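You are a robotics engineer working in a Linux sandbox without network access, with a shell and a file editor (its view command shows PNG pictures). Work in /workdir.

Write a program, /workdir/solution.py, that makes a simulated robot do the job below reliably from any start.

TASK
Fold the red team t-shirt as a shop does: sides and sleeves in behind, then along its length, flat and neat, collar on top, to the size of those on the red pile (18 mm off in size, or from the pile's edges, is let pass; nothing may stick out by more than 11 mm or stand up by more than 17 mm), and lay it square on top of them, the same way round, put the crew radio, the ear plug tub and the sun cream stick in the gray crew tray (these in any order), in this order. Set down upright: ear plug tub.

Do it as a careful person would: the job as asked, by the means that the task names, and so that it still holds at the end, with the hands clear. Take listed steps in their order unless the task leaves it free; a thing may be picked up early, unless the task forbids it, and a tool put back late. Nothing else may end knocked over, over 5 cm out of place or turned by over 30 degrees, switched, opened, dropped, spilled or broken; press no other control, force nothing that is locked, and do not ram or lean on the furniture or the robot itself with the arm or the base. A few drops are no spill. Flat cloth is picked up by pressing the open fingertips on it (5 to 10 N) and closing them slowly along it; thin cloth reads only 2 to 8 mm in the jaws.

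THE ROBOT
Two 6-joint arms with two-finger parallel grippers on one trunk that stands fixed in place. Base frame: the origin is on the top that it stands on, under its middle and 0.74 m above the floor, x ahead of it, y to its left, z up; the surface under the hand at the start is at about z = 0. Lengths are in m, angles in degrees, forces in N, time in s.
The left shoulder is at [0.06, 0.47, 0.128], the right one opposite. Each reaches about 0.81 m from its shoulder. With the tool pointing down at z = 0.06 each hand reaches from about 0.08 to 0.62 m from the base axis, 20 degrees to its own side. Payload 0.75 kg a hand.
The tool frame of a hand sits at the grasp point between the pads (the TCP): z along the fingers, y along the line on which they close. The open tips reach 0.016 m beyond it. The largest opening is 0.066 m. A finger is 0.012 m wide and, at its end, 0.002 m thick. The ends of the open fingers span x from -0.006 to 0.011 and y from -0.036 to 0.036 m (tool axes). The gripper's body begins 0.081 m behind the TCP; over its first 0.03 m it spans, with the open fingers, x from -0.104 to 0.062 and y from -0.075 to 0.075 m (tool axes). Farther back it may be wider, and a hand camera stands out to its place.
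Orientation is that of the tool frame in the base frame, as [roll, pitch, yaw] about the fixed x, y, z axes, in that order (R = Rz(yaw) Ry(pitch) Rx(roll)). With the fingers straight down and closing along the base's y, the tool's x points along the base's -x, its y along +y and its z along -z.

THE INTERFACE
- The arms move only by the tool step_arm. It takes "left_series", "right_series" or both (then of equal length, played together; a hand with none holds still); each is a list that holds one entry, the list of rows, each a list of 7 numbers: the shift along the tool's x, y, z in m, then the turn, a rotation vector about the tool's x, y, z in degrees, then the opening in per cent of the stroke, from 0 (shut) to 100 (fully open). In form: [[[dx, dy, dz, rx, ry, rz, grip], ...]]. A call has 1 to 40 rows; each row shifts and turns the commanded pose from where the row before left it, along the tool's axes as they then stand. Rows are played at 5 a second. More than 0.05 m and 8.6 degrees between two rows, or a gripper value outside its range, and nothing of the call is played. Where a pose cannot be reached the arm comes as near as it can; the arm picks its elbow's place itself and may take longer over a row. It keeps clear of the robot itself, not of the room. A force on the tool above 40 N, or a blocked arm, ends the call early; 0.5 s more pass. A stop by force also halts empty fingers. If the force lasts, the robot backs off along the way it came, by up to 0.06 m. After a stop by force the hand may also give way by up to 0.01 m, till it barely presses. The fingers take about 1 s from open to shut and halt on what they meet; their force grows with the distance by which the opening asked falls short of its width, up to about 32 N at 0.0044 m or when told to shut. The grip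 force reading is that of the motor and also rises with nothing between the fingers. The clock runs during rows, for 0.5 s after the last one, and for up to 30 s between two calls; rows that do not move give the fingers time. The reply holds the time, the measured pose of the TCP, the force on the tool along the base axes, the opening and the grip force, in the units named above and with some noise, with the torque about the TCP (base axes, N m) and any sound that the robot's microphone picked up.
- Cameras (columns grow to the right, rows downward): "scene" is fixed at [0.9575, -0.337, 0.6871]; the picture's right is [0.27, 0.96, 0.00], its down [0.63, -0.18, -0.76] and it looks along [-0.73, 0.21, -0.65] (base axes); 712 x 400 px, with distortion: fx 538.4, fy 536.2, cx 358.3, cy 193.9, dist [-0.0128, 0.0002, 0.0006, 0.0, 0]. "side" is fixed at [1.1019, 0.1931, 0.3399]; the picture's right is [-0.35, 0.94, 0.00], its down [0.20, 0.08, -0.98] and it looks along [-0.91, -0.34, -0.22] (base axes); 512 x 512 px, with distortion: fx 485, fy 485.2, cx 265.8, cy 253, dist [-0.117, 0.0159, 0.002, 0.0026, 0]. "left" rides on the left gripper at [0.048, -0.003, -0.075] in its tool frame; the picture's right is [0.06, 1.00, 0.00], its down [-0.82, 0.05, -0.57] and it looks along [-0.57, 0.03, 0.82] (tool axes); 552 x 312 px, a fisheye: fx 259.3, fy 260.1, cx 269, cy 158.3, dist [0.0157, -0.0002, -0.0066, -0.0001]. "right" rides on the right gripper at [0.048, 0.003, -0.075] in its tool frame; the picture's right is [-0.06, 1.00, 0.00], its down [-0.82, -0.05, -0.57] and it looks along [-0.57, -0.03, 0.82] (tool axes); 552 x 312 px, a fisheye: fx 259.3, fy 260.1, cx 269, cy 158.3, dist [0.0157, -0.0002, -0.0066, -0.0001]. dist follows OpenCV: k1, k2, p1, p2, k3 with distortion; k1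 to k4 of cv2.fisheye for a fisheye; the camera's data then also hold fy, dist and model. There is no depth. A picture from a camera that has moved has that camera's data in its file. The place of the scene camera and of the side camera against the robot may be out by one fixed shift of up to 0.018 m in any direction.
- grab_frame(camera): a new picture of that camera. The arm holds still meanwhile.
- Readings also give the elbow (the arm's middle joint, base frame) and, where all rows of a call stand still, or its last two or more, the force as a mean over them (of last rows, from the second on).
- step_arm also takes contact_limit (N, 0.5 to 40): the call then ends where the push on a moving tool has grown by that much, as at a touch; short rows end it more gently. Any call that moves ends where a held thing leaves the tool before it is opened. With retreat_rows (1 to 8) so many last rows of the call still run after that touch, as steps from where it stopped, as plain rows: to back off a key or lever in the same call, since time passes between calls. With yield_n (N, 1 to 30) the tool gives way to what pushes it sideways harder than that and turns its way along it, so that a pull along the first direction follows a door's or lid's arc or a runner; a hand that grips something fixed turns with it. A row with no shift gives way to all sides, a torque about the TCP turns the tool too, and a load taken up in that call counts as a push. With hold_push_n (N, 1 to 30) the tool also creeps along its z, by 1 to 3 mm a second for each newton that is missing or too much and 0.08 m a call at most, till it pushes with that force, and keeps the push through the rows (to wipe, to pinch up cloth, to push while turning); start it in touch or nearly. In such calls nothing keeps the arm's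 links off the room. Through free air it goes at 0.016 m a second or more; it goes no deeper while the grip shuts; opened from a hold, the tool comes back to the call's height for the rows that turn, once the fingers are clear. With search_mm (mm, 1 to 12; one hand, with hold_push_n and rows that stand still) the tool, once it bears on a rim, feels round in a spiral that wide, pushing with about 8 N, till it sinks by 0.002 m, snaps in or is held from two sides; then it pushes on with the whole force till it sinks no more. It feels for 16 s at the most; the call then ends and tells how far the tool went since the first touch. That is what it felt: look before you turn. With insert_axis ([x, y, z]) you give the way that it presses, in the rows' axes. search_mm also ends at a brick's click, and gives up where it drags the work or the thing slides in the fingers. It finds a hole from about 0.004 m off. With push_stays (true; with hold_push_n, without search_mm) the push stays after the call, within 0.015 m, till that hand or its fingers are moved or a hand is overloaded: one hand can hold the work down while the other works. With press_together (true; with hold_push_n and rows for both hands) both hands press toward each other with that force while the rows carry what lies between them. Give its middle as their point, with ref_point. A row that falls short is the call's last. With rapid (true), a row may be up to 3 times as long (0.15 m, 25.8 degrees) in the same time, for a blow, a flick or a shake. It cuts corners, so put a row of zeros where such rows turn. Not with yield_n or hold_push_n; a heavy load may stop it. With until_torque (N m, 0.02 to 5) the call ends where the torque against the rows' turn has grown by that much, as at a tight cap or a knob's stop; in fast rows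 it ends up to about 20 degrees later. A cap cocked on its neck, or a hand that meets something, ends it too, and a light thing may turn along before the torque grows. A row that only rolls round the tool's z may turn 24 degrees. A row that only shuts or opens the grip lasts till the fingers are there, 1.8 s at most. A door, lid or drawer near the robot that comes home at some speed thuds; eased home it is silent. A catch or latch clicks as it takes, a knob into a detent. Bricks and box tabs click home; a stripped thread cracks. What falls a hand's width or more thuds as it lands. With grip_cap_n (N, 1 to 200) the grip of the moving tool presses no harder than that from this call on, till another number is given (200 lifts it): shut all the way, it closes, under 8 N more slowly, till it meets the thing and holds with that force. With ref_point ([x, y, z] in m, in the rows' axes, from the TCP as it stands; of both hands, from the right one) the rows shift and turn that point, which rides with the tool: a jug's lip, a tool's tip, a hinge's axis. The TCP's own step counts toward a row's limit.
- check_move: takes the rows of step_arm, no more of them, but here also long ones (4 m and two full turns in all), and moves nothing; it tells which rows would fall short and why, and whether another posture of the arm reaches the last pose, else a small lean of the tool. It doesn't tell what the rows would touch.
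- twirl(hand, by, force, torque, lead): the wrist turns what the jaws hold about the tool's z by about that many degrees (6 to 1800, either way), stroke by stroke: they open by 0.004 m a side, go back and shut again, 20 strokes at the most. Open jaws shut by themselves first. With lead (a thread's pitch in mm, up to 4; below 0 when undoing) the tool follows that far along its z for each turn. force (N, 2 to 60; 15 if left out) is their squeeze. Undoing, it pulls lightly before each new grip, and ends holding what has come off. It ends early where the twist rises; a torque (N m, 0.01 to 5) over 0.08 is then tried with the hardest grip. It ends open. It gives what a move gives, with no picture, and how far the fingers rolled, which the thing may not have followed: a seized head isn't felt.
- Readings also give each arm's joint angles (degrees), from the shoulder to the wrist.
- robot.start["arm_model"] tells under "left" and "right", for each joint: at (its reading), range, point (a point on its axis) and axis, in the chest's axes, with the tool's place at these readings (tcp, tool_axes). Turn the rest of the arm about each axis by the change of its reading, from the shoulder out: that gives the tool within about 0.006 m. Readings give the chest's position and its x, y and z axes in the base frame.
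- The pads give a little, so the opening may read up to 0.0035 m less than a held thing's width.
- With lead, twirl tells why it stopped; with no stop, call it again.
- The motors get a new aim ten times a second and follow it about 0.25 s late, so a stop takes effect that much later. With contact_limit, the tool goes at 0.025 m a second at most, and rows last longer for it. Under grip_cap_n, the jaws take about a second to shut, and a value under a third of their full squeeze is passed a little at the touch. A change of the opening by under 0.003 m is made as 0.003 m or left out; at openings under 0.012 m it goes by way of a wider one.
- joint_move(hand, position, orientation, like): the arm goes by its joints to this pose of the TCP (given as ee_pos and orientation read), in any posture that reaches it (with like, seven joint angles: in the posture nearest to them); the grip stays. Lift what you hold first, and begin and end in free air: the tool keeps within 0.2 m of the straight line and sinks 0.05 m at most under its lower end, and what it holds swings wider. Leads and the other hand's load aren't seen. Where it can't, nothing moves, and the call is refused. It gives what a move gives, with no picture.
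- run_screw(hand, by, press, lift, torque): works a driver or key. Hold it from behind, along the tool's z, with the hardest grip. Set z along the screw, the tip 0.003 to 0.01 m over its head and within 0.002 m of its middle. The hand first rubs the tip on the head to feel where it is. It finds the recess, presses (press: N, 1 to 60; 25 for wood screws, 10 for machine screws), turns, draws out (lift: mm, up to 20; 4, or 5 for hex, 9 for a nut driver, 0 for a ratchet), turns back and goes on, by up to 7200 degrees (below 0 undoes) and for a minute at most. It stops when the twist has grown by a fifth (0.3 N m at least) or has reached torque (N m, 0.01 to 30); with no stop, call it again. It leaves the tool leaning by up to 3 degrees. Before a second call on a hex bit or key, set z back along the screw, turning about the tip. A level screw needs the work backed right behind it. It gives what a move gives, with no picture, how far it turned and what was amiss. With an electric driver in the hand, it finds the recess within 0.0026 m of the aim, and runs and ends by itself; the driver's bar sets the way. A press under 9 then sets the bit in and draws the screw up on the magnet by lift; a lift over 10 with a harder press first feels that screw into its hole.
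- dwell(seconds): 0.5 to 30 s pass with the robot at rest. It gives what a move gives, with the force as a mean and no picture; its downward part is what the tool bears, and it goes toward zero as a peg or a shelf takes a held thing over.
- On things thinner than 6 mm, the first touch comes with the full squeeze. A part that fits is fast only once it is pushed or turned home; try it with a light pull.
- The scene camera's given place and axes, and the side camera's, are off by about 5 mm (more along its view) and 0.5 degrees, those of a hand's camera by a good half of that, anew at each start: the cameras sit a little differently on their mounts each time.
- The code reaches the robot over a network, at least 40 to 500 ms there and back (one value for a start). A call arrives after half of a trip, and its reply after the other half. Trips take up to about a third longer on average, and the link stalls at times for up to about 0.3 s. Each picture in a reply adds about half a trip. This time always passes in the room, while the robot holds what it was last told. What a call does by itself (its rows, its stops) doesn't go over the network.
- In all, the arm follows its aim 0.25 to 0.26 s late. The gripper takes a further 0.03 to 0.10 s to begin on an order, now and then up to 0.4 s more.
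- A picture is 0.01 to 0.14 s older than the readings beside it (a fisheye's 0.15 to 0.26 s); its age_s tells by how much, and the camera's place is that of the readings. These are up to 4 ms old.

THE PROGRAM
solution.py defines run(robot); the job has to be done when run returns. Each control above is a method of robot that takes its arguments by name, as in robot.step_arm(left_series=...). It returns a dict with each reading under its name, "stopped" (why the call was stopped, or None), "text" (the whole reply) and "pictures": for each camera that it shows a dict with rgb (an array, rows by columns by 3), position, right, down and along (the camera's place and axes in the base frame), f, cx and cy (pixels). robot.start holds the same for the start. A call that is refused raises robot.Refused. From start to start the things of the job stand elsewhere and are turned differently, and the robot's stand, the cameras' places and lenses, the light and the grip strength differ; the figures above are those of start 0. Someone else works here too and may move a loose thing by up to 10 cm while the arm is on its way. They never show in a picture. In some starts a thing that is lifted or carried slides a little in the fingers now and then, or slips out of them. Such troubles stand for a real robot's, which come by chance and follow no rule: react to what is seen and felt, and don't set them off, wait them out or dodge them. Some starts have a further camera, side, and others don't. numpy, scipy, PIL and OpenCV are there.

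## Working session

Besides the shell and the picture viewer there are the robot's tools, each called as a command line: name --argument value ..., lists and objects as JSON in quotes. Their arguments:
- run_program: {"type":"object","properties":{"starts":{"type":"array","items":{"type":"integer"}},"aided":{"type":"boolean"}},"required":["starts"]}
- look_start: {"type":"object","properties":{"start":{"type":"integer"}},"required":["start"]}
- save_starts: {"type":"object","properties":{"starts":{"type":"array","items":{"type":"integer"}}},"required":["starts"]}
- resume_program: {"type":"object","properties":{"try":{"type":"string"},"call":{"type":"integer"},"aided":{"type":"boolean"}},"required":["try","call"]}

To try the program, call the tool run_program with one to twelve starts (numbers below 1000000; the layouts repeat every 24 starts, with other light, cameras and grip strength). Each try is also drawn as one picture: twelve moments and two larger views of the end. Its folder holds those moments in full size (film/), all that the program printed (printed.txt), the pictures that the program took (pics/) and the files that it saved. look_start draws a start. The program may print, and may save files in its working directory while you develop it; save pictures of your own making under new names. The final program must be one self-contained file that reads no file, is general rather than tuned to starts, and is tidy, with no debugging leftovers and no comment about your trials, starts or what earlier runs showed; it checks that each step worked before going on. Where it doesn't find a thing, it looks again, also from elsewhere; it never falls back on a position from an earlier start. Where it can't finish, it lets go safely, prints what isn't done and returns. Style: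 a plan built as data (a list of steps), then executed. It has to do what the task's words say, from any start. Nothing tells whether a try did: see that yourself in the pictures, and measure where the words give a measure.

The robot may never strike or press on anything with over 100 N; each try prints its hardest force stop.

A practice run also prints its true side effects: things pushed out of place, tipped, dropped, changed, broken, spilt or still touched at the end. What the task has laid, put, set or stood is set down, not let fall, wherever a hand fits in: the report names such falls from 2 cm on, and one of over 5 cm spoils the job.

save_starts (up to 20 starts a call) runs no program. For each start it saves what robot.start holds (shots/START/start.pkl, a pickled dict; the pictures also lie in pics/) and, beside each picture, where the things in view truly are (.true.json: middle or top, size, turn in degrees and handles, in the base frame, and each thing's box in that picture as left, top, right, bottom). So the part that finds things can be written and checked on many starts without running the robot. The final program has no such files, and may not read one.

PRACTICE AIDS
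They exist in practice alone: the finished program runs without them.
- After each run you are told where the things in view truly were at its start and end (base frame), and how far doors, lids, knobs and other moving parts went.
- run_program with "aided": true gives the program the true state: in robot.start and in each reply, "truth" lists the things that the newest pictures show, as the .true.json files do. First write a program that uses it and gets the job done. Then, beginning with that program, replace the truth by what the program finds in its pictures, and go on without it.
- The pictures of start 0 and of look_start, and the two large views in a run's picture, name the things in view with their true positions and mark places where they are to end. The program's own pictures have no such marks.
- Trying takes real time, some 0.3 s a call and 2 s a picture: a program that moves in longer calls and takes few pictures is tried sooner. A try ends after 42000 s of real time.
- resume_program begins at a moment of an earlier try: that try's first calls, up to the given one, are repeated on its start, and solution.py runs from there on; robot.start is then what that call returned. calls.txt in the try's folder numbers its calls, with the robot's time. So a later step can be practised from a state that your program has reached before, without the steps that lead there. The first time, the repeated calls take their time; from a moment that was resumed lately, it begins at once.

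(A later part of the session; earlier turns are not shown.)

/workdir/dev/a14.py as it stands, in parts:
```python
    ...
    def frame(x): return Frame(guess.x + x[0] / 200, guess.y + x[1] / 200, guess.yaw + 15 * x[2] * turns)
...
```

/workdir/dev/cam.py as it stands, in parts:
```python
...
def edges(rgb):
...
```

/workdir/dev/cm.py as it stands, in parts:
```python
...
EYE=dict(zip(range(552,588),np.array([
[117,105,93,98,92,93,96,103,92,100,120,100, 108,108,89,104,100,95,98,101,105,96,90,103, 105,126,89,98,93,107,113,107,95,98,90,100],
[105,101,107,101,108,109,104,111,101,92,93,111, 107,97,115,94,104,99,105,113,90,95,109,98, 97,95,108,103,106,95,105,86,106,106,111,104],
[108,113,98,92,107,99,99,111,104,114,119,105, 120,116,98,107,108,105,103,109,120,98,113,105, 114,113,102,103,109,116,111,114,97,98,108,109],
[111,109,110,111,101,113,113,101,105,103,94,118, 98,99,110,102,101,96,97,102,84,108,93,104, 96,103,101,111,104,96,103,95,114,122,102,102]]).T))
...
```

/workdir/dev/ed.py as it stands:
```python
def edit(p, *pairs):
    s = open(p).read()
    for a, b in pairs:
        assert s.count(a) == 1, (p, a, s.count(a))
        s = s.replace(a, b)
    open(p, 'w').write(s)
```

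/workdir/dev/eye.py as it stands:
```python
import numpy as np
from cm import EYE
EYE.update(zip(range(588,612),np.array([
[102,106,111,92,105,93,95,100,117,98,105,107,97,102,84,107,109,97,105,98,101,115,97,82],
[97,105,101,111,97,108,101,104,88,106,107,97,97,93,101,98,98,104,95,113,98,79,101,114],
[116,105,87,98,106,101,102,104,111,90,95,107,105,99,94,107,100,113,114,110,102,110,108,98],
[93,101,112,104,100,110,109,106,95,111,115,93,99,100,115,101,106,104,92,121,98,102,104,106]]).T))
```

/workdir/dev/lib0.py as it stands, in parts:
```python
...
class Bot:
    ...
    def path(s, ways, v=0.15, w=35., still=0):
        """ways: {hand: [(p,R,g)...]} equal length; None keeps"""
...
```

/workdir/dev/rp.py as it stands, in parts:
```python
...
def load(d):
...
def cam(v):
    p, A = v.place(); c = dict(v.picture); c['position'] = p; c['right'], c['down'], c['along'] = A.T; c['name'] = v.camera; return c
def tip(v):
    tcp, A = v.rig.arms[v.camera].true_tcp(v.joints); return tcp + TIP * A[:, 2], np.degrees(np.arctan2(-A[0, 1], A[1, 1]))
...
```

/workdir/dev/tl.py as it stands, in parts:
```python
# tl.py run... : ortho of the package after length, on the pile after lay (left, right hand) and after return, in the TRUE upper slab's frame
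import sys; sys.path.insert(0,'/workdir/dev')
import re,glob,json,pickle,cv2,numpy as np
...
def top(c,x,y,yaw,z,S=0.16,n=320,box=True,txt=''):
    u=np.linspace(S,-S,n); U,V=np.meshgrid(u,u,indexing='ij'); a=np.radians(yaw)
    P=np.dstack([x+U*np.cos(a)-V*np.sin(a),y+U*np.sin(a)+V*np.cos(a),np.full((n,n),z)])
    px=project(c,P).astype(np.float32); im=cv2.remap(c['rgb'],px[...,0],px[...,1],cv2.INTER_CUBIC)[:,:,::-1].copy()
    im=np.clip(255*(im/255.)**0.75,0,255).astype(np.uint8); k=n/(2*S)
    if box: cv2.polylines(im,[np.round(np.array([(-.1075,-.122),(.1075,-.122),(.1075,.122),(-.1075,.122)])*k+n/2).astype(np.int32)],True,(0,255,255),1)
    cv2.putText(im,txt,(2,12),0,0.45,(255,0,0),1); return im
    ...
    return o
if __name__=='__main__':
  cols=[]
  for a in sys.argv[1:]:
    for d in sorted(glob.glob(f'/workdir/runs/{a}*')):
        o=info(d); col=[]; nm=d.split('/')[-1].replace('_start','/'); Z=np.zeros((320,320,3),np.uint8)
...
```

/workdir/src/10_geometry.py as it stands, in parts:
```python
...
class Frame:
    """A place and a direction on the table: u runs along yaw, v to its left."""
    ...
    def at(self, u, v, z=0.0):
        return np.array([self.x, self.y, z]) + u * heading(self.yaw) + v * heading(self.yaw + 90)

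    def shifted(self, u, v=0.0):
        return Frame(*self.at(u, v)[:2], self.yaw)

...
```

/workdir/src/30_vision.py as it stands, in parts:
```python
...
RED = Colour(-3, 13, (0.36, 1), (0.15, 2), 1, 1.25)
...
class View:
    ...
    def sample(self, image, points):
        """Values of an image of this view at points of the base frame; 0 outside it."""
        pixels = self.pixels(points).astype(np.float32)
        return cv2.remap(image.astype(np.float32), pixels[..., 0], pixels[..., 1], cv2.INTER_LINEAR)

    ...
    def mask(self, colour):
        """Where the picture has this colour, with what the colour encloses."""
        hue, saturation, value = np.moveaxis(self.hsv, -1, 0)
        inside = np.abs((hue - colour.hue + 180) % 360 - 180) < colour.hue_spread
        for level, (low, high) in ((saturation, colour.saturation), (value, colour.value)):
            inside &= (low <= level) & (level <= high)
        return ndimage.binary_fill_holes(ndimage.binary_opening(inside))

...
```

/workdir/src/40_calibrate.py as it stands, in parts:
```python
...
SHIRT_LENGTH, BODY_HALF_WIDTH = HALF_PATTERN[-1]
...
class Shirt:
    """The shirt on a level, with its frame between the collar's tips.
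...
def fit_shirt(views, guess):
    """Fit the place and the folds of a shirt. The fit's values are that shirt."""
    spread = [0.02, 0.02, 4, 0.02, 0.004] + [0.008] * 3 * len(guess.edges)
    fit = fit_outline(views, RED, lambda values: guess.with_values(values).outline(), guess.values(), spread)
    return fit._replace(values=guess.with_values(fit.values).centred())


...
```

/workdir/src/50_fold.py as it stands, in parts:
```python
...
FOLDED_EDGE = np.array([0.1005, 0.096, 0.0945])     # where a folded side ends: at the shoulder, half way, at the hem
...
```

View /workdir/view/a.png

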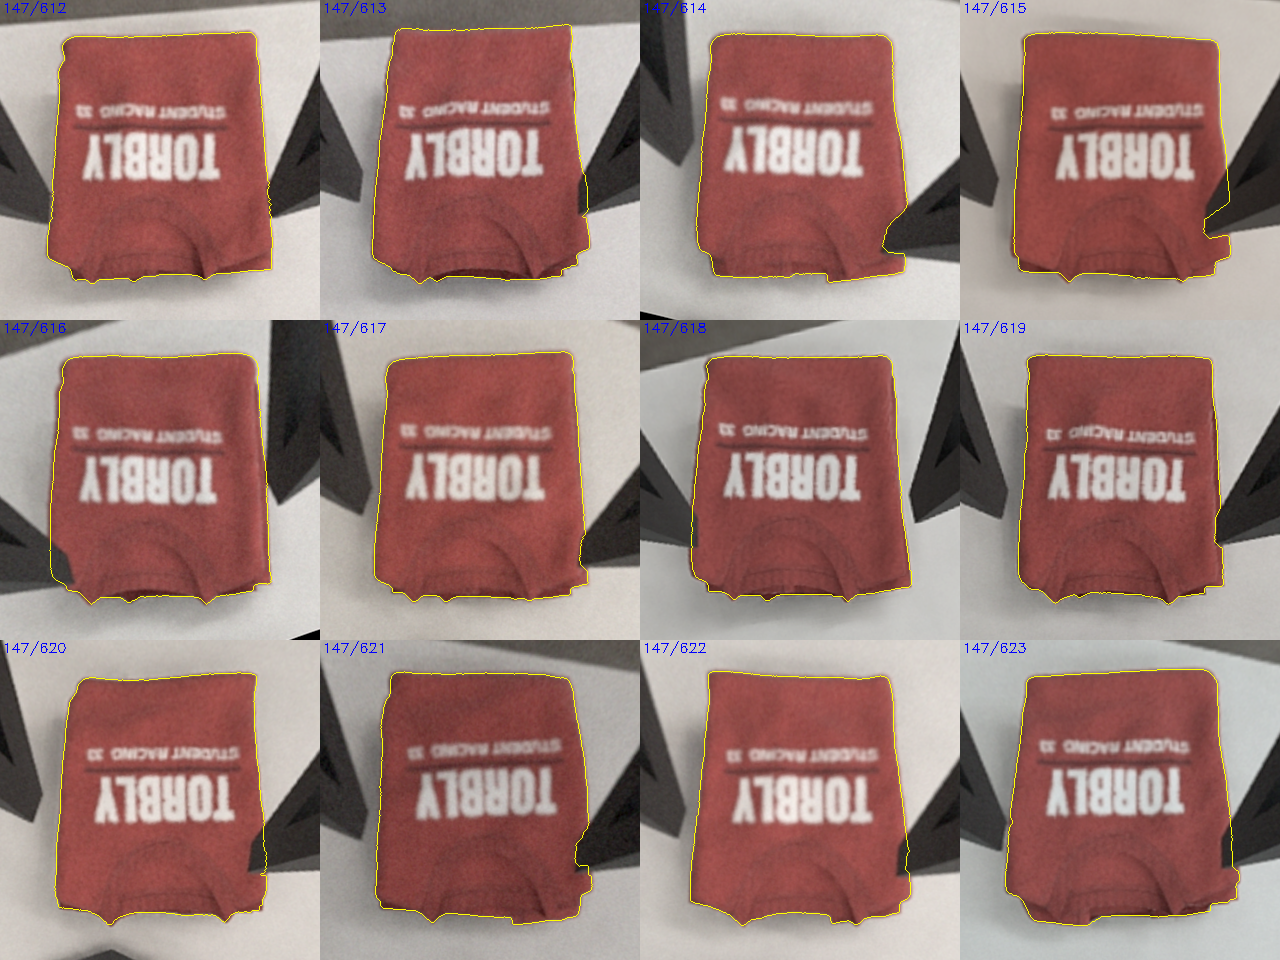

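View /workdir/view/zn.png

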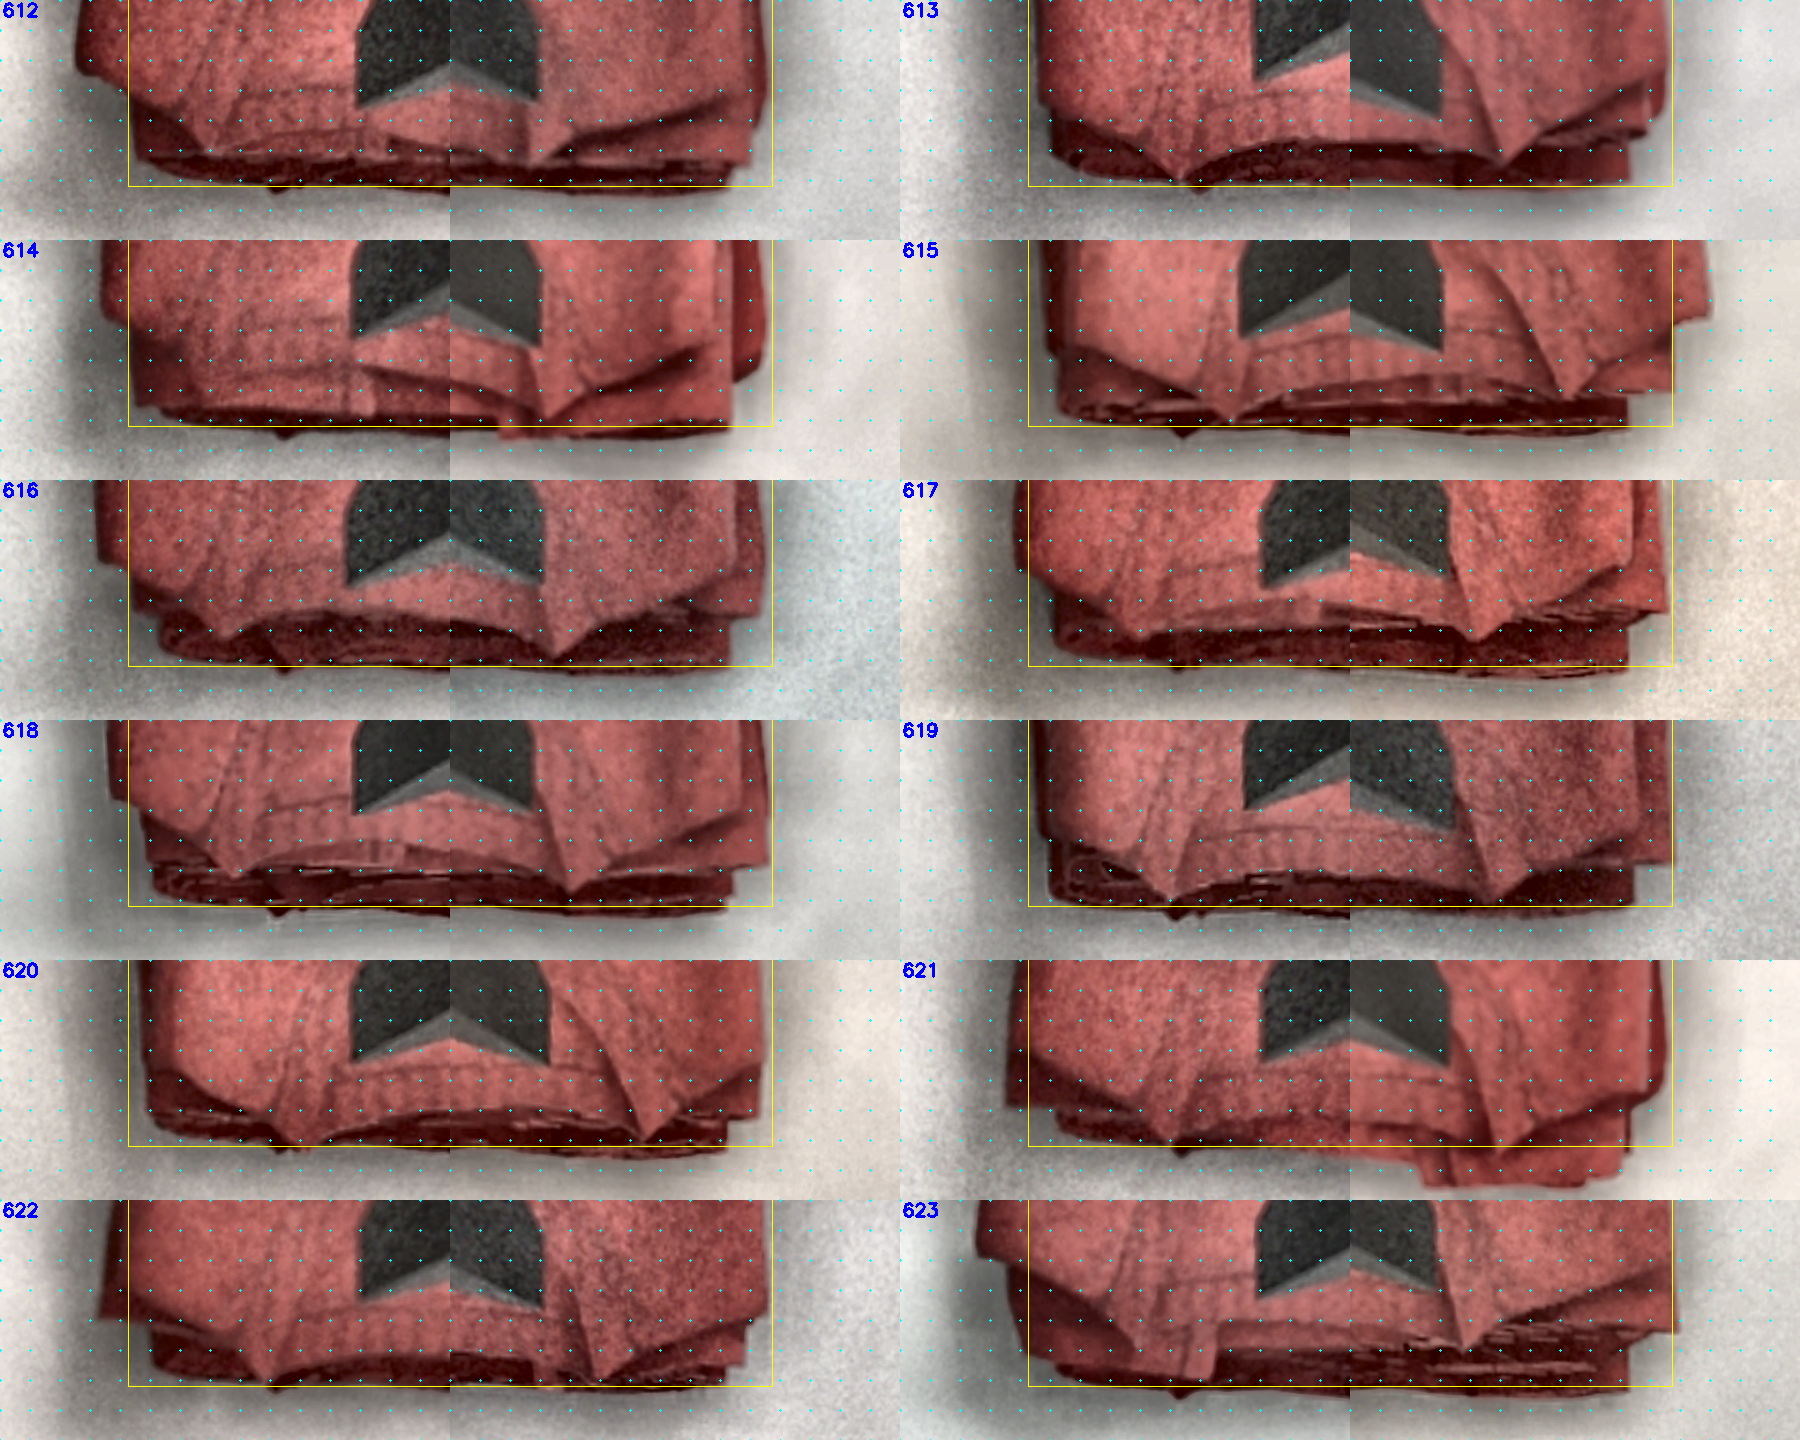

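```bash
cd /workdir; cat >> dev/eye.py <<'E'
EYE.update(zip(range(612,624),np.array([[125,97,106,100],[104,105,98,99],[117,88,106,94],[93,120,97,108],[118,95,106,104],[112,94,98,106],[113,97,102,106],[104,96,100,107],[100,104,98,103],[114,99,114,93],[111,106,117,99],[124,106,113,109]])))
E
sed -n 80,140p dev/runner.py; ls -d runs/142*; cat runs/142_start547/log.txt | cut -c1-220 | sed -n 1,75p
```

```text
    for step in PLAN:
        if step.name in done or (ONLY and step.name not in ONLY): continue
        if step.needs not in done and not ONLY: P('Not done:', step.what); continue
        P(f"== {step.name} t={job.rig.reply['time_s']:.0f} real={time.time()-T0:.0f} call={job.rig.robot.n}"); VIEWS.clear(); ok = True
        try:
            perform(job, step); done.add(step.name)
        except (Failed, robot.Refused) as trouble:
            P(f'Not done: {step.what} ({trouble})'); ok = False; snap(job.rig); let_go(job.rig)
        finally:
            if step.name in SIDES and job.shirt: sides(job)
            if SNAP and step.name not in ('shirt', 'pile', 'stick', 'tub', 'radio'): snap(job.rig); truths(job.rig)
            pickle.dump(VIEWS, open(step.name + '.pkl', 'wb')); save(job, step.name, done)
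        if step.name == 'shirt' and ok: P('   open shirt', sh(job.shirt))
        if step.name == STOP or (not ok and STOP): break
    P(f"== end t={job.rig.reply['time_s']:.0f} real={time.time()-T0:.0f} call={job.rig.robot.n}")
def sides(job, near=True):
    """low views of the shirt from both sides and from the collar end"""
    rig, s = job.rig, job.shirt; f = s.frame; z = s.level + 0.035
    mid = min(s.length, 0.3) / 2
    try:
        look_from(rig, {h: Pose(f.at(mid, a.side * 0.22, z + 0.12), tool_axes(f.yaw - 90 * a.side, 0), STROKE) for h, a in rig.arms.items()})
        look_from(rig, {h: Pose(f.at(mid, a.side * 0.19, z + 0.03), tool_axes(f.yaw - 90 * a.side, 25), STROKE) for h, a in rig.arms.items()})
        rig.move({h: [Pose(f.at(mid, a.side * 0.22, z + 0.14))] for h, a in rig.arms.items()}, speed=TRAVEL)
        rig.park()
        if s.level:
            look_from(rig, {'left': Pose(f.at(-0.10, 0, z + 0.1), tool_axes(f.yaw, 0), STROKE)})
            look_from(rig, {'left': Pose(f.at(-0.09, 0, z + 0.03), tool_axes(f.yaw, 22), STROKE)})
            rig.move({'left': [Pose(f.at(-0.09, 0, z + 0.15))]}, speed=TRAVEL); rig.park(['left'])
    except Failed as e: P('   sides failed', e)
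runs/142_start541
runs/142_start547
runs/142_start555
runs/142_start558
runs/142_start559
runs/142_start563
== shirt t=0 real=0 call=0
   match (125,40,-3.0) 0.85
   open shirt (135,51,-0.2) len 504 skew 0 
== pile t=53 real=40 call=43
   match (385,475,10.0) 0.89
   pile guess (385,475,10.0) fit (388,477,6.5) misfit 0.7 seen 0.95 [view 1]
== right t=59 real=45 call=48
   draw_near #49 t=61.1 l [256, 171, 24] e[0, 0, 4] F[1, -1, 2] w66.0 | r [252, -70, 22] e[-2, 0, 2] F[0, 2, 3] w66.0
   draw_near #50 t=63.7 l [192, 172, 19] e[1, 2, -1] F[1, 0, -6] w66.0 | r [190, -70, 19] e[0, -1, -1] F[1, 0, -5] w66.0
   shirt guess (70,51,-0.2) len 504 skew 0 
   shirt fit   (76,50,0.2) len 502 skew -0  misfit 0.3 seen 0.73 [view 1]
   match (75,50,0.2) 0.92
   pinch #59 t=73.5 l [130, -45, 25] e[-2, -1, 0] F[0, -2, 3] w40.0 | r [543, -43, 27] e[2, -1, 2] F[2, 1, 3] w40.0
   work_cloth #60 t=78.0 l [131, -44, 11] e[0, 0, 0] F[1, -2, -4] w3.2 | r [542, -42, 15] e[1, 1, 4] F[12, 14, -2] w3.2
   work_cloth #61 t=80.7 l [155, 146, 204] e[1, 1, 1] F[3, -8, 2] w3.6 | r [546, 60, 126] e[0, 0, 4] F[-2, -1, -3] w3.6
   work_cloth #62 t=83.9 l [129, -92, 13] e[1, 2, 0] F[-1, 13, 0] w3.6 | r [540, -90, 13] e[-1, 3, 0] F[9, 9, -2] w3.6
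   shirt guess (76,-16,0.2) len 502 skew -0 -1:[96, 96, 98]
   shirt fit   (74,-6,-0.3) len 504 skew -4 -1:[101, 90, 94] misfit 1.1 seen 0.84 [view 6]
== left t=93 real=260 call=67
   match (75,-10,-0.3) 0.85
   pinch #72 t=98.3 r [128, 73, 28] e[-1, 0, 3] F[0, 3, 2] w51.6 | l [539, 87, 25] e[1, 0, 0] F[4, -3, 1] w51.2
   work_cloth #73 t=102.5 r [128, 72, 11] e[-1, -1, 0] F[1, 2, -5] w3.6 | l [537, 89, 10] e[-2, 1, -1] F[1, -1, -6] w4.4
   work_cloth #74 t=105.5 r [164, -129, 217] e[2, 1, -1] F[4, 8, 1] w4.0 | l [540, -12, 120] e[-3, 0, -1] F[11, -9, 1] w3.4
   work_cloth #75 t=108.7 r [130, 117, 15] e[3, -2, 2] F[-2, -16, 0] w4.0 | l [536, 132, 15] e[-3, -1, 2] F[-9, 6, 0] w3.6
   shirt guess (74,55,-0.3) len 504 skew -4 -1:[101, 90, 94] 1:[96, 96, 98]
   shirt fit   (79,45,-0.1) len 490 skew -0 -1:[91, 90, 104] 1:[91, 89, 105] misfit 1.4 seen 0.94 [view 4]
== length t=118 real=404 call=80
   match (85,45,-0.1) 0.82
   pinch #85 t=121.2 l [331, 113, 25] e[-1, 0, 0] F[0, 0, 3] w50.6 | r [332, -26, 28] e[1, -1, 3] F[1, 0, 2] w51.0
   STOP 86 step_arm stopped in row 9 (left hand): the held thing left the tool; the commanded pose is now the measured one | time_s: 124.8 left_ee_pos: [0.334, 0.1134, 0.0272] left_orientation: [-175.1, 36.1, 96.5] left_
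   work_cloth #86 t=124.8 l [335, 107, 10] e[0, 0, 0] F[-2, 1, 3] w15.0 | r [334, -21, 10] e[0, 0, 0] F[-1, -1, 2] w14.4
   work_cloth #87 t=126.9 l [331, 112, 10] e[-1, -1, -1] F[0, -2, -3] w6.8 | r [331, -24, 11] e[0, 1, 0] F[0, 0, -3] w7.0
   work_cloth #88 t=131.4 l [312, 116, 19] e[-3, 1, -1] F[-3, 3, 3] w6.8 | r [310, -27, 18] e[-4, 1, -2] F[-5, -6, 4] w7.0
   shirt guess (89,44,-0.1) len 242 skew 0 -1:[93, 92, 92] 1:[93, 92, 91]
   shirt fit   (94,45,-0.3) len 237 skew 2 -1:[80, 104, 90] 1:[79, 107, 89] misfit 2.0 seen 0.91 [view 4]
== fetch t=142 real=689 call=95
   pile guess (388,477,6.5) fit (388,477,6.5) misfit 0.7 seen 0.95 [view 0]
   PUSH way -93 len 120/177 bend 1.9 -2.3 slant 7.0 from (388,477,6.5)
   push_pile #98 t=150.5 l [360, 600, 36] e[-1, 1, 2] F[1, 1, 2] w65.6
   push_pile #99 t=153.8 l [388, 471, 8] e[2, 10, 3] F[-7, 5, 10] w65.2
   pile guess (413,372,10.5) fit (419,368,11.5) misfit 0.7 seen 0.91 [view 1]
      -> pile (419,368,11.5)
   PUSH way -93 len 65/65 bend -1.2 -2.6 slant 7.0 from (419,368,11.5)
   push_pile #103 t=161.9 l [409, 491, 35] e[-1, 0, 0] F[1, 0, 3] w65.6
   push_pile #104 t=165.2 l [438, 410, 4] e[-2, 2, -1] F[-7, 0, 0] w65.6
   pile guess (433,305,4.3) fit (428,303,6.3) misfit 0.8 seen 0.91 [view 2]
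      -> pile (428,303,6.3)
   PUSH way 0 len 58/58 bend -0.8 -0.8 slant -0.0 from (428,303,6.3)
   push_pile #108 t=172.5 l [285, 298, 39] e[-1, 2, 2] F[0, 0, 4] w65.6
   push_pile #109 t=175.8 l [360, 309, 7] e[-3, 1, -1] F[-6, 3, 1] w65.6
   pile guess (485,308,3.8) fit (484,307,2.4) misfit 0.9 seen 0.95 [view 3]
      -> pile (484,307,2.4)
   PUSH way -93 len 120/264 bend -0.0 -0.3 slant 0.6 from (484,307,2.4)
   push_pile #113 t=182.8 l [485, 431, 36] e[0, 0, 1] F[1, 0, 2] w65.6
   push_pile #114 t=186.3 l [494, 305, 12] e[8, 15, 7] F[-8, 8, 10] w65.6
   pile guess (484,199,1.8) fit (495,199,4.0) misfit 1.0 seen 0.92 [view 4]
      -> pile (495,199,4.0)
   PUSH way -93 len 120/156 bend -0.9 -0.1 slant -3.4 from (495,199,4.0)
   push_pile #118 t=193.6 l [503, 323, 37] e[-2, 1, 2] F[1, 0, 4] w65.6
   push_pile #119 t=196.9 l [503, 185, 5] e[0, 3, 0] F[-8, 3, 0] w65.6
   pile guess (485,79,0.0) fit (498,78,-0.6) misfit 1.2 seen 0.87 [view 5]
      -> pile (498,78,-0.6)
   PUSH way -93 len 36/36 bend -0.9 1.1 slant -7.0 from (498,78,-0.6)
   push_pile #123 t=203.7 l [518, 201, 36] e[1, 0, 1] F[1, -1, 3] w65.6
   push_pile #124 t=207.1 l [511, 149, 6] e[2, 3, 1] F[-9, 6, 0] w65.6
   pile guess (492,46,-0.6) fit (498,40,-0.4) misfit 1.3 seen 0.87 [view 6]
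      -> pile (498,40,-0.4)
   SLABS fetch hem [-206, -208] hemz [1, 1] low [0, 2] mid [-255, 8] neck [-383, 20] top 49 home 
== lay t=213 real=759 call=129
   match (100,45,-0.3) 0.68
   pinch #134 t=219.4 l [314, 113, 28] e[-1, 1, -1] F[-1, 0, 2] w42.2 | r [317, -26, 30] e[-1, 0, 1] F[0, 2, 2] w41.6
   work_cloth #135 t=223.2 l [316, 112, 17] e[0, -1, 2] F[0, -2, -4] w5.6 | r [318, -26, 17] e[0, 0, 2] F[0, 1, -4] w6.0
   work_cloth #136 t=226.1 l [599, 107, 63] e[-2, -3, 3] F[0, 0, 2] w6.2 | r [597, -28, 63] e[-4, 4, 3] F[-12, -8, 1] w6.0
   SLABS held shift 2.0 hem [-119, -112] hemz [48, 51] low [0, 2] mid [11, 4] neck [-102, 30] top 79 home 
   shirt guess (375,41,-0.4) len 237 skew 0 -1:[96, 96, 98] 1:[96, 96, 98]
```

```bash
cd /workdir; export OMP_NUM_THREADS=1; cat dev/rp.py | head -40; cat dev/tl.py | head -20; cat > dev/st.py <<'E'
# st.py RUNS: ortho pictures of the shirt after the first and second side fold; edge profiles
import sys; sys.path.insert(0,'/workdir/dev')
from rp import *
from tl import top
from multiprocessing import Pool
US=np.arange(.04,.49,.04)
def prof(v,f,side,z=.008):
    ws=np.arange(.05,.135,.0005); m=v.sample(v.mask(RED),[[f.at(u,side*w,z) for w in ws] for u in US])
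    return 1e3*np.array([ws[r>.5].max() if (r>.5).any() else np.nan for r in m])
def one(d):
    rig,views=load(d)
    P2=[(a,b) for a,b in zip(views,views[1:]) if a.camera=='left' and b.camera=='right' and b.n==a.n+1]
    lays=[p for p in P2 if abs(tip(p[0])[1]-tip(p[1])[1])<8 and abs(tip(p[0])[0][2]-.2)<.012 and p[0].n>100]; lay=lays[0]
    side=[p for p in P2 if p[0].n<lay[0].n and abs(tip(p[0])[1]-tip(p[1])[1])>150 and tip(p[0])[0][2]>.21]
    mid=lambda a,b: Frame(*((tip(a)[0]+tip(b)[0])/2)[:2],(tip(a)[1]+tip(b)[1])/2)
    l=fit_shirt(list(side[-2]),Shirt(mid(*side[-2]).shifted(-.252),SHIRT_LENGTH,{1:FOLDED_EDGE,-1:FOLDED_EDGE})).values
    f=fit_shirt(list(side[-3]),Shirt(mid(*side[-3]).shifted(-.252,-.043),SHIRT_LENGTH,{-1:FOLDED_EDGE})).values
    ims=[]
    for s,pair in ((f,side[-3]),(l,side[-2])):
        c=s.frame.shifted(.25); a,b=[top(cam(v),c.x,c.y,c.yaw,0.008,S=.28,n=560,box=False) for v in pair]; ims.append(np.hstack([a[:,150:280],b[:,280:410]]))
    cv2.putText(ims[1],d[-3:],(2,14),0,0.5,(255,0,0),1)
    return d[-3:],prof(side[-3][1],f.frame,-1),prof(side[-2][0],l.frame,1),prof(side[-2][1],l.frame,-1),ims,f.edges[-1]*1e3,(l.edges[1]+l.edges[-1])*1e3
if __name__=='__main__':
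    R=Pool(4).map(one,[d for a in sys.argv[1:] for d in sorted(glob.glob(f'/workdir/runs/{a}*'))])
    np.set_printoptions(precision=0,linewidth=200)
    for k,n in ((1,'first'),(2,'left'),(3,'right'),(5,'fit1'),(6,'fit2')): print(n,np.nanmedian([r[k] for r in R],0),np.nanstd([r[k] for r in R],0))
    cv2.imwrite('/workdir/view/a.png',np.vstack([np.hstack([r[4][k] for r in R[-6:]]) for k in (0,1)]))
E
python3 dev/st.py 145 146; python3 dev/st.py 147
```

```text
# offline replay of an unaided run: load(d) -> rig, views (calibrated)
import glob, json, sys, os, pickle
sys.path.insert(0,'/workdir/dev')
exec(''.join(open(f).read() for f in sorted(glob.glob('/workdir/src/[0-9]*.py'))))
np.set_printoptions(linewidth=200, suppress=True, precision=3)
def mount(h):
    s = 1 if h == 'left' else -1
    r = unit(np.array([0.06*s, .9982, 0])); a = unit(np.array([-.5732, .0345*s, .8188])); a = unit(a - r*(a@r))
    return np.array([.0475, -.003*s, -.075]), np.column_stack([r, np.cross(a, r), a])
class FakeRig:
    def __init__(s):
        s.arms = {n: Arm(n) for n in HANDS}; s.scene_errors = np.zeros(6); s.reply = {}
        for a in s.arms.values(): a.pose = a.rest_pose
def load(d):
    rig = FakeRig(); views = []
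    for f in sorted(glob.glob(d + '/pics/*.png')):
        n, cam = os.path.basename(f)[:-4].split('_')
        if n == '000' or cam == 'side': continue
        p = json.load(open(f[:-4] + '.json')); p['rgb'] = cv2.imread(f)[:, :, ::-1].copy()
        if cam in HANDS:
            mp, mA = mount(cam); A = np.column_stack([p['right'], p['down'], p['along']]); U, _, Vt = np.linalg.svd(A); T = U @ Vt @ mA.T
            rig.reply = {cam + '_ee_pos': np.array(p['position']) - T @ mp, cam + '_orientation': Rotation.from_matrix(T).as_euler('xyz', degrees=True)}
        v = View(rig, cam, p); v.n = int(n); views.append(v)
    cf = d + '/cal.pkl'
    if os.path.exists(cf): rig.scene_errors, rig.arms['left'].errors, rig.arms['right'].errors, rig.open = pickle.load(open(cf, 'rb'))
    else:
        rough, _ = match_outline(views[:3], RED, Shirt(Frame(0, 0, 0)).own_outline(), range(-30, 31, 3))
        rig.open = astuple(calibrate(rig, views[:19], rough))
        pickle.dump((rig.scene_errors, rig.arms['left'].errors, rig.arms['right'].errors, rig.open), open(cf, 'wb'))
    return rig, views
def cam(v):
    p, A = v.place(); c = dict(v.picture); c['position'] = p; c['right'], c['down'], c['along'] = A.T; c['name'] = v.camera; return c
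def tip(v):
    tcp, A = v.rig.arms[v.camera].true_tcp(v.joints); return tcp + TIP * A[:, 2], np.degrees(np.arctan2(-A[0, 1], A[1, 1]))
def mm(x): return np.round(np.asarray(x, float) * 1e3).astype(int).tolist()
def fr(f): return f'({f.x*1e3:.0f},{f.y*1e3:.0f},{f.yaw:.1f})' if f else 'None'
def sh(s): return f'{fr(s.frame)} len {s.length*1e3:.0f} skew {s.skew*1e3:.0f} ' + ' '.join(f'{k}:{mm(v)}' for k, v in s.edges.items())
if __name__ == '__main__':
    rig, views = load(glob.glob('/workdir/runs/' + sys.argv[1] + '*')[0]); print(rig.open)
    for v in views[19:]:
# tl.py run... : ortho of the package after length, on the pile after lay (left, right hand) and after return, in the TRUE upper slab's frame
import sys; sys.path.insert(0,'/workdir/dev')
import re,glob,json,pickle,cv2,numpy as np
from cam import project
def top(c,x,y,yaw,z,S=0.16,n=320,box=True,txt=''):
    u=np.linspace(S,-S,n); U,V=np.meshgrid(u,u,indexing='ij'); a=np.radians(yaw)
    P=np.dstack([x+U*np.cos(a)-V*np.sin(a),y+U*np.sin(a)+V*np.cos(a),np.full((n,n),z)])
    px=project(c,P).astype(np.float32); im=cv2.remap(c['rgb'],px[...,0],px[...,1],cv2.INTER_CUBIC)[:,:,::-1].copy()
    im=np.clip(255*(im/255.)**0.75,0,255).astype(np.uint8); k=n/(2*S)
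    if box: cv2.polylines(im,[np.round(np.array([(-.1075,-.122),(.1075,-.122),(.1075,.122),(-.1075,.122)])*k+n/2).astype(np.int32)],True,(0,255,255),1)
    cv2.putText(im,txt,(2,12),0,0.45,(255,0,0),1); return im
def info(d):
    step=None; o={}
    for l in open(d+'/log.txt'):
        if l.startswith('== '): step=l.split()[1]
        m=re.match(r'   TRUE folded.*(\[.*\]) (\S+)',l)
        if m and json.loads(m[1])[2]>20: o[step]=(*(np.array(json.loads(m[1])[:2])/1e3),float(m[2])-90)
        m=re.match(r'   shirt fit   \((.*?)\)',l)
        if m: o['fit'+step]=[float(x) for x in m[1].split(',')]
    return omultiprocessing.pool.RemoteTraceback: 
"""
Traceback (most recent call last):
  File "/workdir/dev/st.py", line 17, in one
    f=fit_shirt(list(side[-3]),Shirt(mid(*side[-3]).shifted(-.252,-.043),SHIRT_LENGTH,{-1:FOLDED_EDGE})).values
                     ~~~~^^^^
IndexError: list index out of range
"""

The above exception was the direct cause of the following exception:

Traceback (most recent call last):
  File "/workdir/dev/st.py", line 24, in <module>
    R=Pool(4).map(one,[d for a in sys.argv[1:] for d in sorted(glob.glob(f'/workdir/runs/{a}*'))])
IndexError: list index out of range
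multiprocessing.pool.RemoteTraceback: 
"""
Traceback (most recent call last):
  File "/workdir/dev/st.py", line 17, in one
    f=fit_shirt(list(side[-3]),Shirt(mid(*side[-3]).shifted(-.252,-.043),SHIRT_LENGTH,{-1:FOLDED_EDGE})).values
                     ~~~~^^^^
IndexError: list index out of range
"""

The above exception was the direct cause of the following exception:

Traceback (most recent call last):
  File "/workdir/dev/st.py", line 24, in <module>
    R=Pool(4).map(one,[d for a in sys.argv[1:] for d in sorted(glob.glob(f'/workdir/runs/{a}*'))])
IndexError: list index out of range
```

View /workdir/view/a.png

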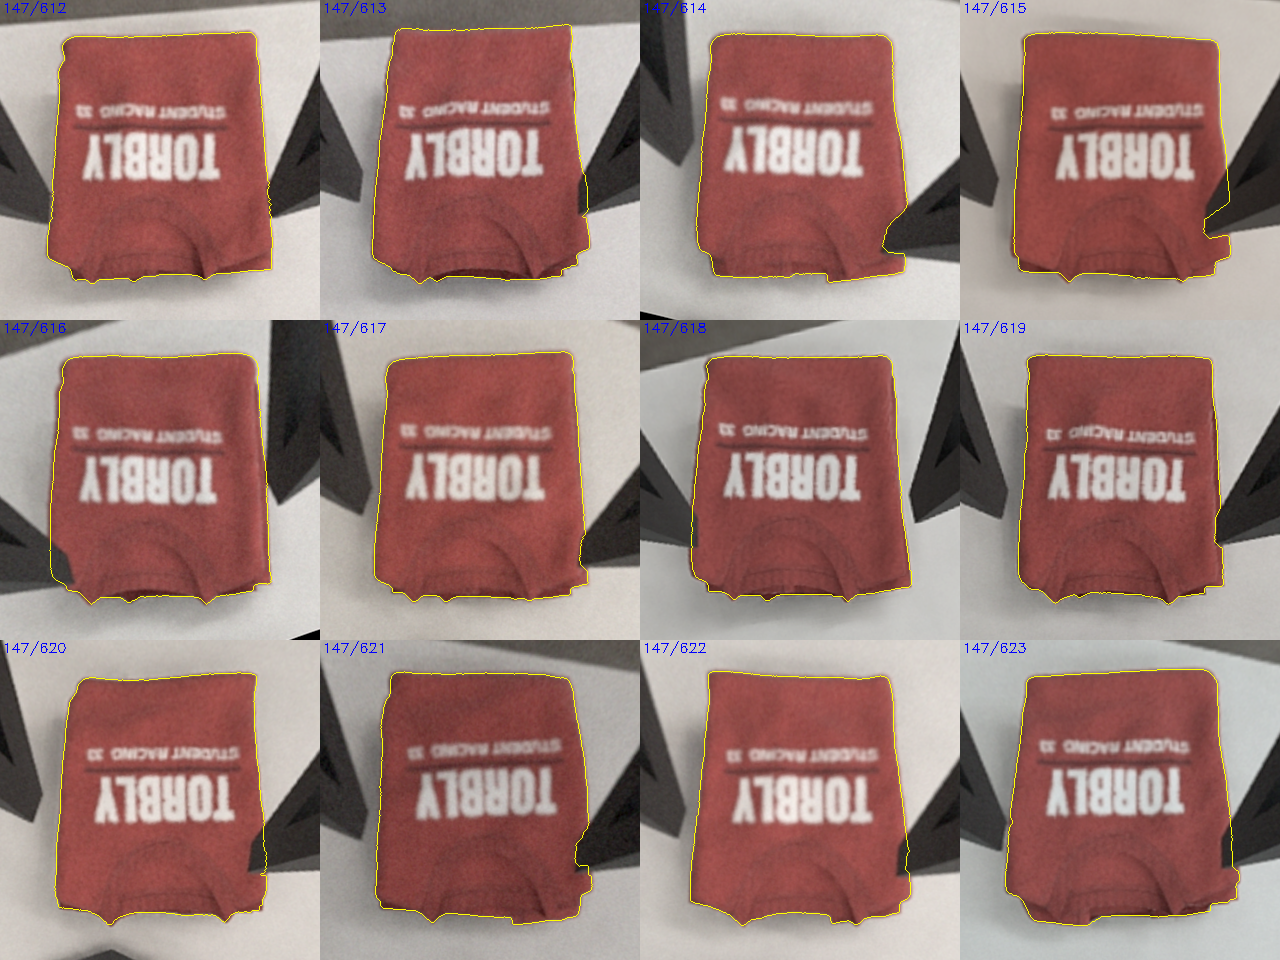

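```bash
cd /workdir; export OMP_NUM_THREADS=1; sed -i 's/>150 and tip(p\[0\])\[0\]\[2\]>.21\]/>120 and tip(p[0])[0][2]>.19]/' dev/st.py; python3 dev/st.py 145 146 2>&1 | tail -5; python3 dev/st.py 147 2>&1 | tail -5
```

```text
    return self._map_async(func, iterable, mapstar, chunksize).get()
           ~~~~~~~~~~~~~~~~~~~~~~~~~~~~~~~~~~~~~~~~~~~~~~~~~~~~~~~^^
    raise self._value
IndexError: list index out of range
    return self._map_async(func, iterable, mapstar, chunksize).get()
           ~~~~~~~~~~~~~~~~~~~~~~~~~~~~~~~~~~~~~~~~~~~~~~~~~~~~~~~^^
    raise self._value
IndexError: list index out of range
```

```bash
cd /workdir; export OMP_NUM_THREADS=1; python3 - <<'E' 2>&1 | tail -14
import sys; sys.path.insert(0,'dev')
from rp import *
for d in sorted(glob.glob('runs/147*'))[:5]:
    rig,views=load(d)
    print(d[-3:],[(v.n,v.camera[0],int(tip(v)[0][2]*1e3),int(tip(v)[1])) for v in views[19:44] if v.camera=='left'])
E
```

```text
612 [(56, 'l', 280, 0), (58, 'l', 279, -1), (62, 'l', 105, 0), (75, 'l', 220, -89), (80, 'l', 104, 0), (92, 'l', 219, -89), (95, 'l', 103, -88), (109, 'l', 220, -88), (113, 'l', 279, -2), (119, 'l', 278, -20), (125, 'l', 277, -24), (131, 'l', 270, -21), (137, 'l', 265, -32), (143, 'l', 256, -42), (149, 'l', 253, -44), (152, 'l', 107, -86)]
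613 [(53, 'l', 282, 0), (55, 'l', 272, -5), (63, 'l', 221, -90), (66, 'l', 106, 0), (79, 'l', 220, -89), (84, 'l', 104, 0), (96, 'l', 219, -90), (99, 'l', 105, -90), (113, 'l', 217, -89), (117, 'l', 270, -5), (123, 'l', 269, -19), (129, 'l', 264, -31), (135, 'l', 255, -40), (141, 'l', 253, -43), (147, 'l', 250, -43)]
614 [(56, 'l', 280, 0), (59, 'l', 278, -8), (63, 'l', 103, 0), (76, 'l', 220, -89), (81, 'l', 105, -2), (93, 'l', 219, -91), (96, 'l', 104, -91), (110, 'l', 221, -91), (114, 'l', 279, -8), (120, 'l', 279, -24), (126, 'l', 273, -31), (132, 'l', 263, -25), (138, 'l', 259, -37), (144, 'l', 250, -47), (150, 'l', 250, -48), (153, 'l', 107, -91)]
615 [(56, 'l', 279, 0), (59, 'l', 279, 0), (67, 'l', 220, -90), (71, 'l', 104, 0), (84, 'l', 221, -90), (89, 'l', 106, -1), (100, 'l', 221, -91), (104, 'l', 104, -90), (115, 'l', 221, -89), (118, 'l', 280, 0), (124, 'l', 276, -16), (130, 'l', 274, -23), (136, 'l', 269, -21), (142, 'l', 262, -34), (148, 'l', 254, -44)]
616 [(54, 'l', 280, 0), (56, 'l', 279, 2), (60, 'l', 104, 0), (73, 'l', 220, -90), (78, 'l', 104, -1), (90, 'l', 220, -90), (94, 'l', 103, -90), (109, 'l', 219, -90), (112, 'l', 280, 2), (119, 'l', 280, -18), (125, 'l', 279, -29), (131, 'l', 268, -21), (137, 'l', 261, -34), (143, 'l', 253, -44), (149, 'l', 250, -45), (152, 'l', 108, -89)]
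```

```bash
cd /workdir; export OMP_NUM_THREADS=1; python3 - <<'E'
import sys; sys.path.insert(0,'dev')
from ed import edit
edit('dev/st.py',("if __name__","def safe(d):\n    try: return one(d)\n    except Exception as e: print(d,repr(e))\nif __name__"),("R=Pool(4).map(one,","R=Pool(4).map(safe,"),("    np.set_print","    R=[r for r in R if r]; np.set_print"),(" and b.n==a.n+1]","]"))
E
python3 dev/st.py 145 146 2>&1 | tail -8; python3 dev/st.py 147 2>&1 | tail -8
```

```text
first [90. 91. 91. 88. 88. 91. 92. 92. 93. 94. 93. 94.] [2. 1. 1. 1. 2. 3. 3. 3. 4. 4. 4. 4.]
left [93. 92. 90. 89. 89. 90. 90. 91. 92. 93. 94. 97.] [3. 3. 3. 3. 3. 3. 3. 3. 3. 3. 3. 4.]
right [93. 92. 91. 89. 90. 92. 93. 94. 95. 96. 96. 97.] [2. 3. 3. 3. 2. 2. 3. 3. 3. 3. 3. 4.]
fit1 [91. 91. 95.] [2. 3. 4.]
fit2 [186. 184. 197.] [6. 5. 7.]
first [97. 95. 93. 90. 89. 89. 88. 89. 90. 91. 89. 89.] [1. 1. 1. 1. 2. 3. 4. 5. 6. 7. 7. 7.]
left [96. 94. 92. 91. 90. 90. 91. 90. 91. 93. 94. 97.] [5. 4. 4. 4. 4. 4. 4. 4. 4. 4. 3. 4.]
right [96. 96. 94. 92. 91. 92. 93. 93. 94. 96. 97. 96.] [4. 4. 3. 3. 3. 3. 3. 3. 3. 3. 4. 3.]
fit1 [97. 89. 93.] [2. 4. 8.]
fit2 [195. 185. 197.] [8. 6. 7.]
```

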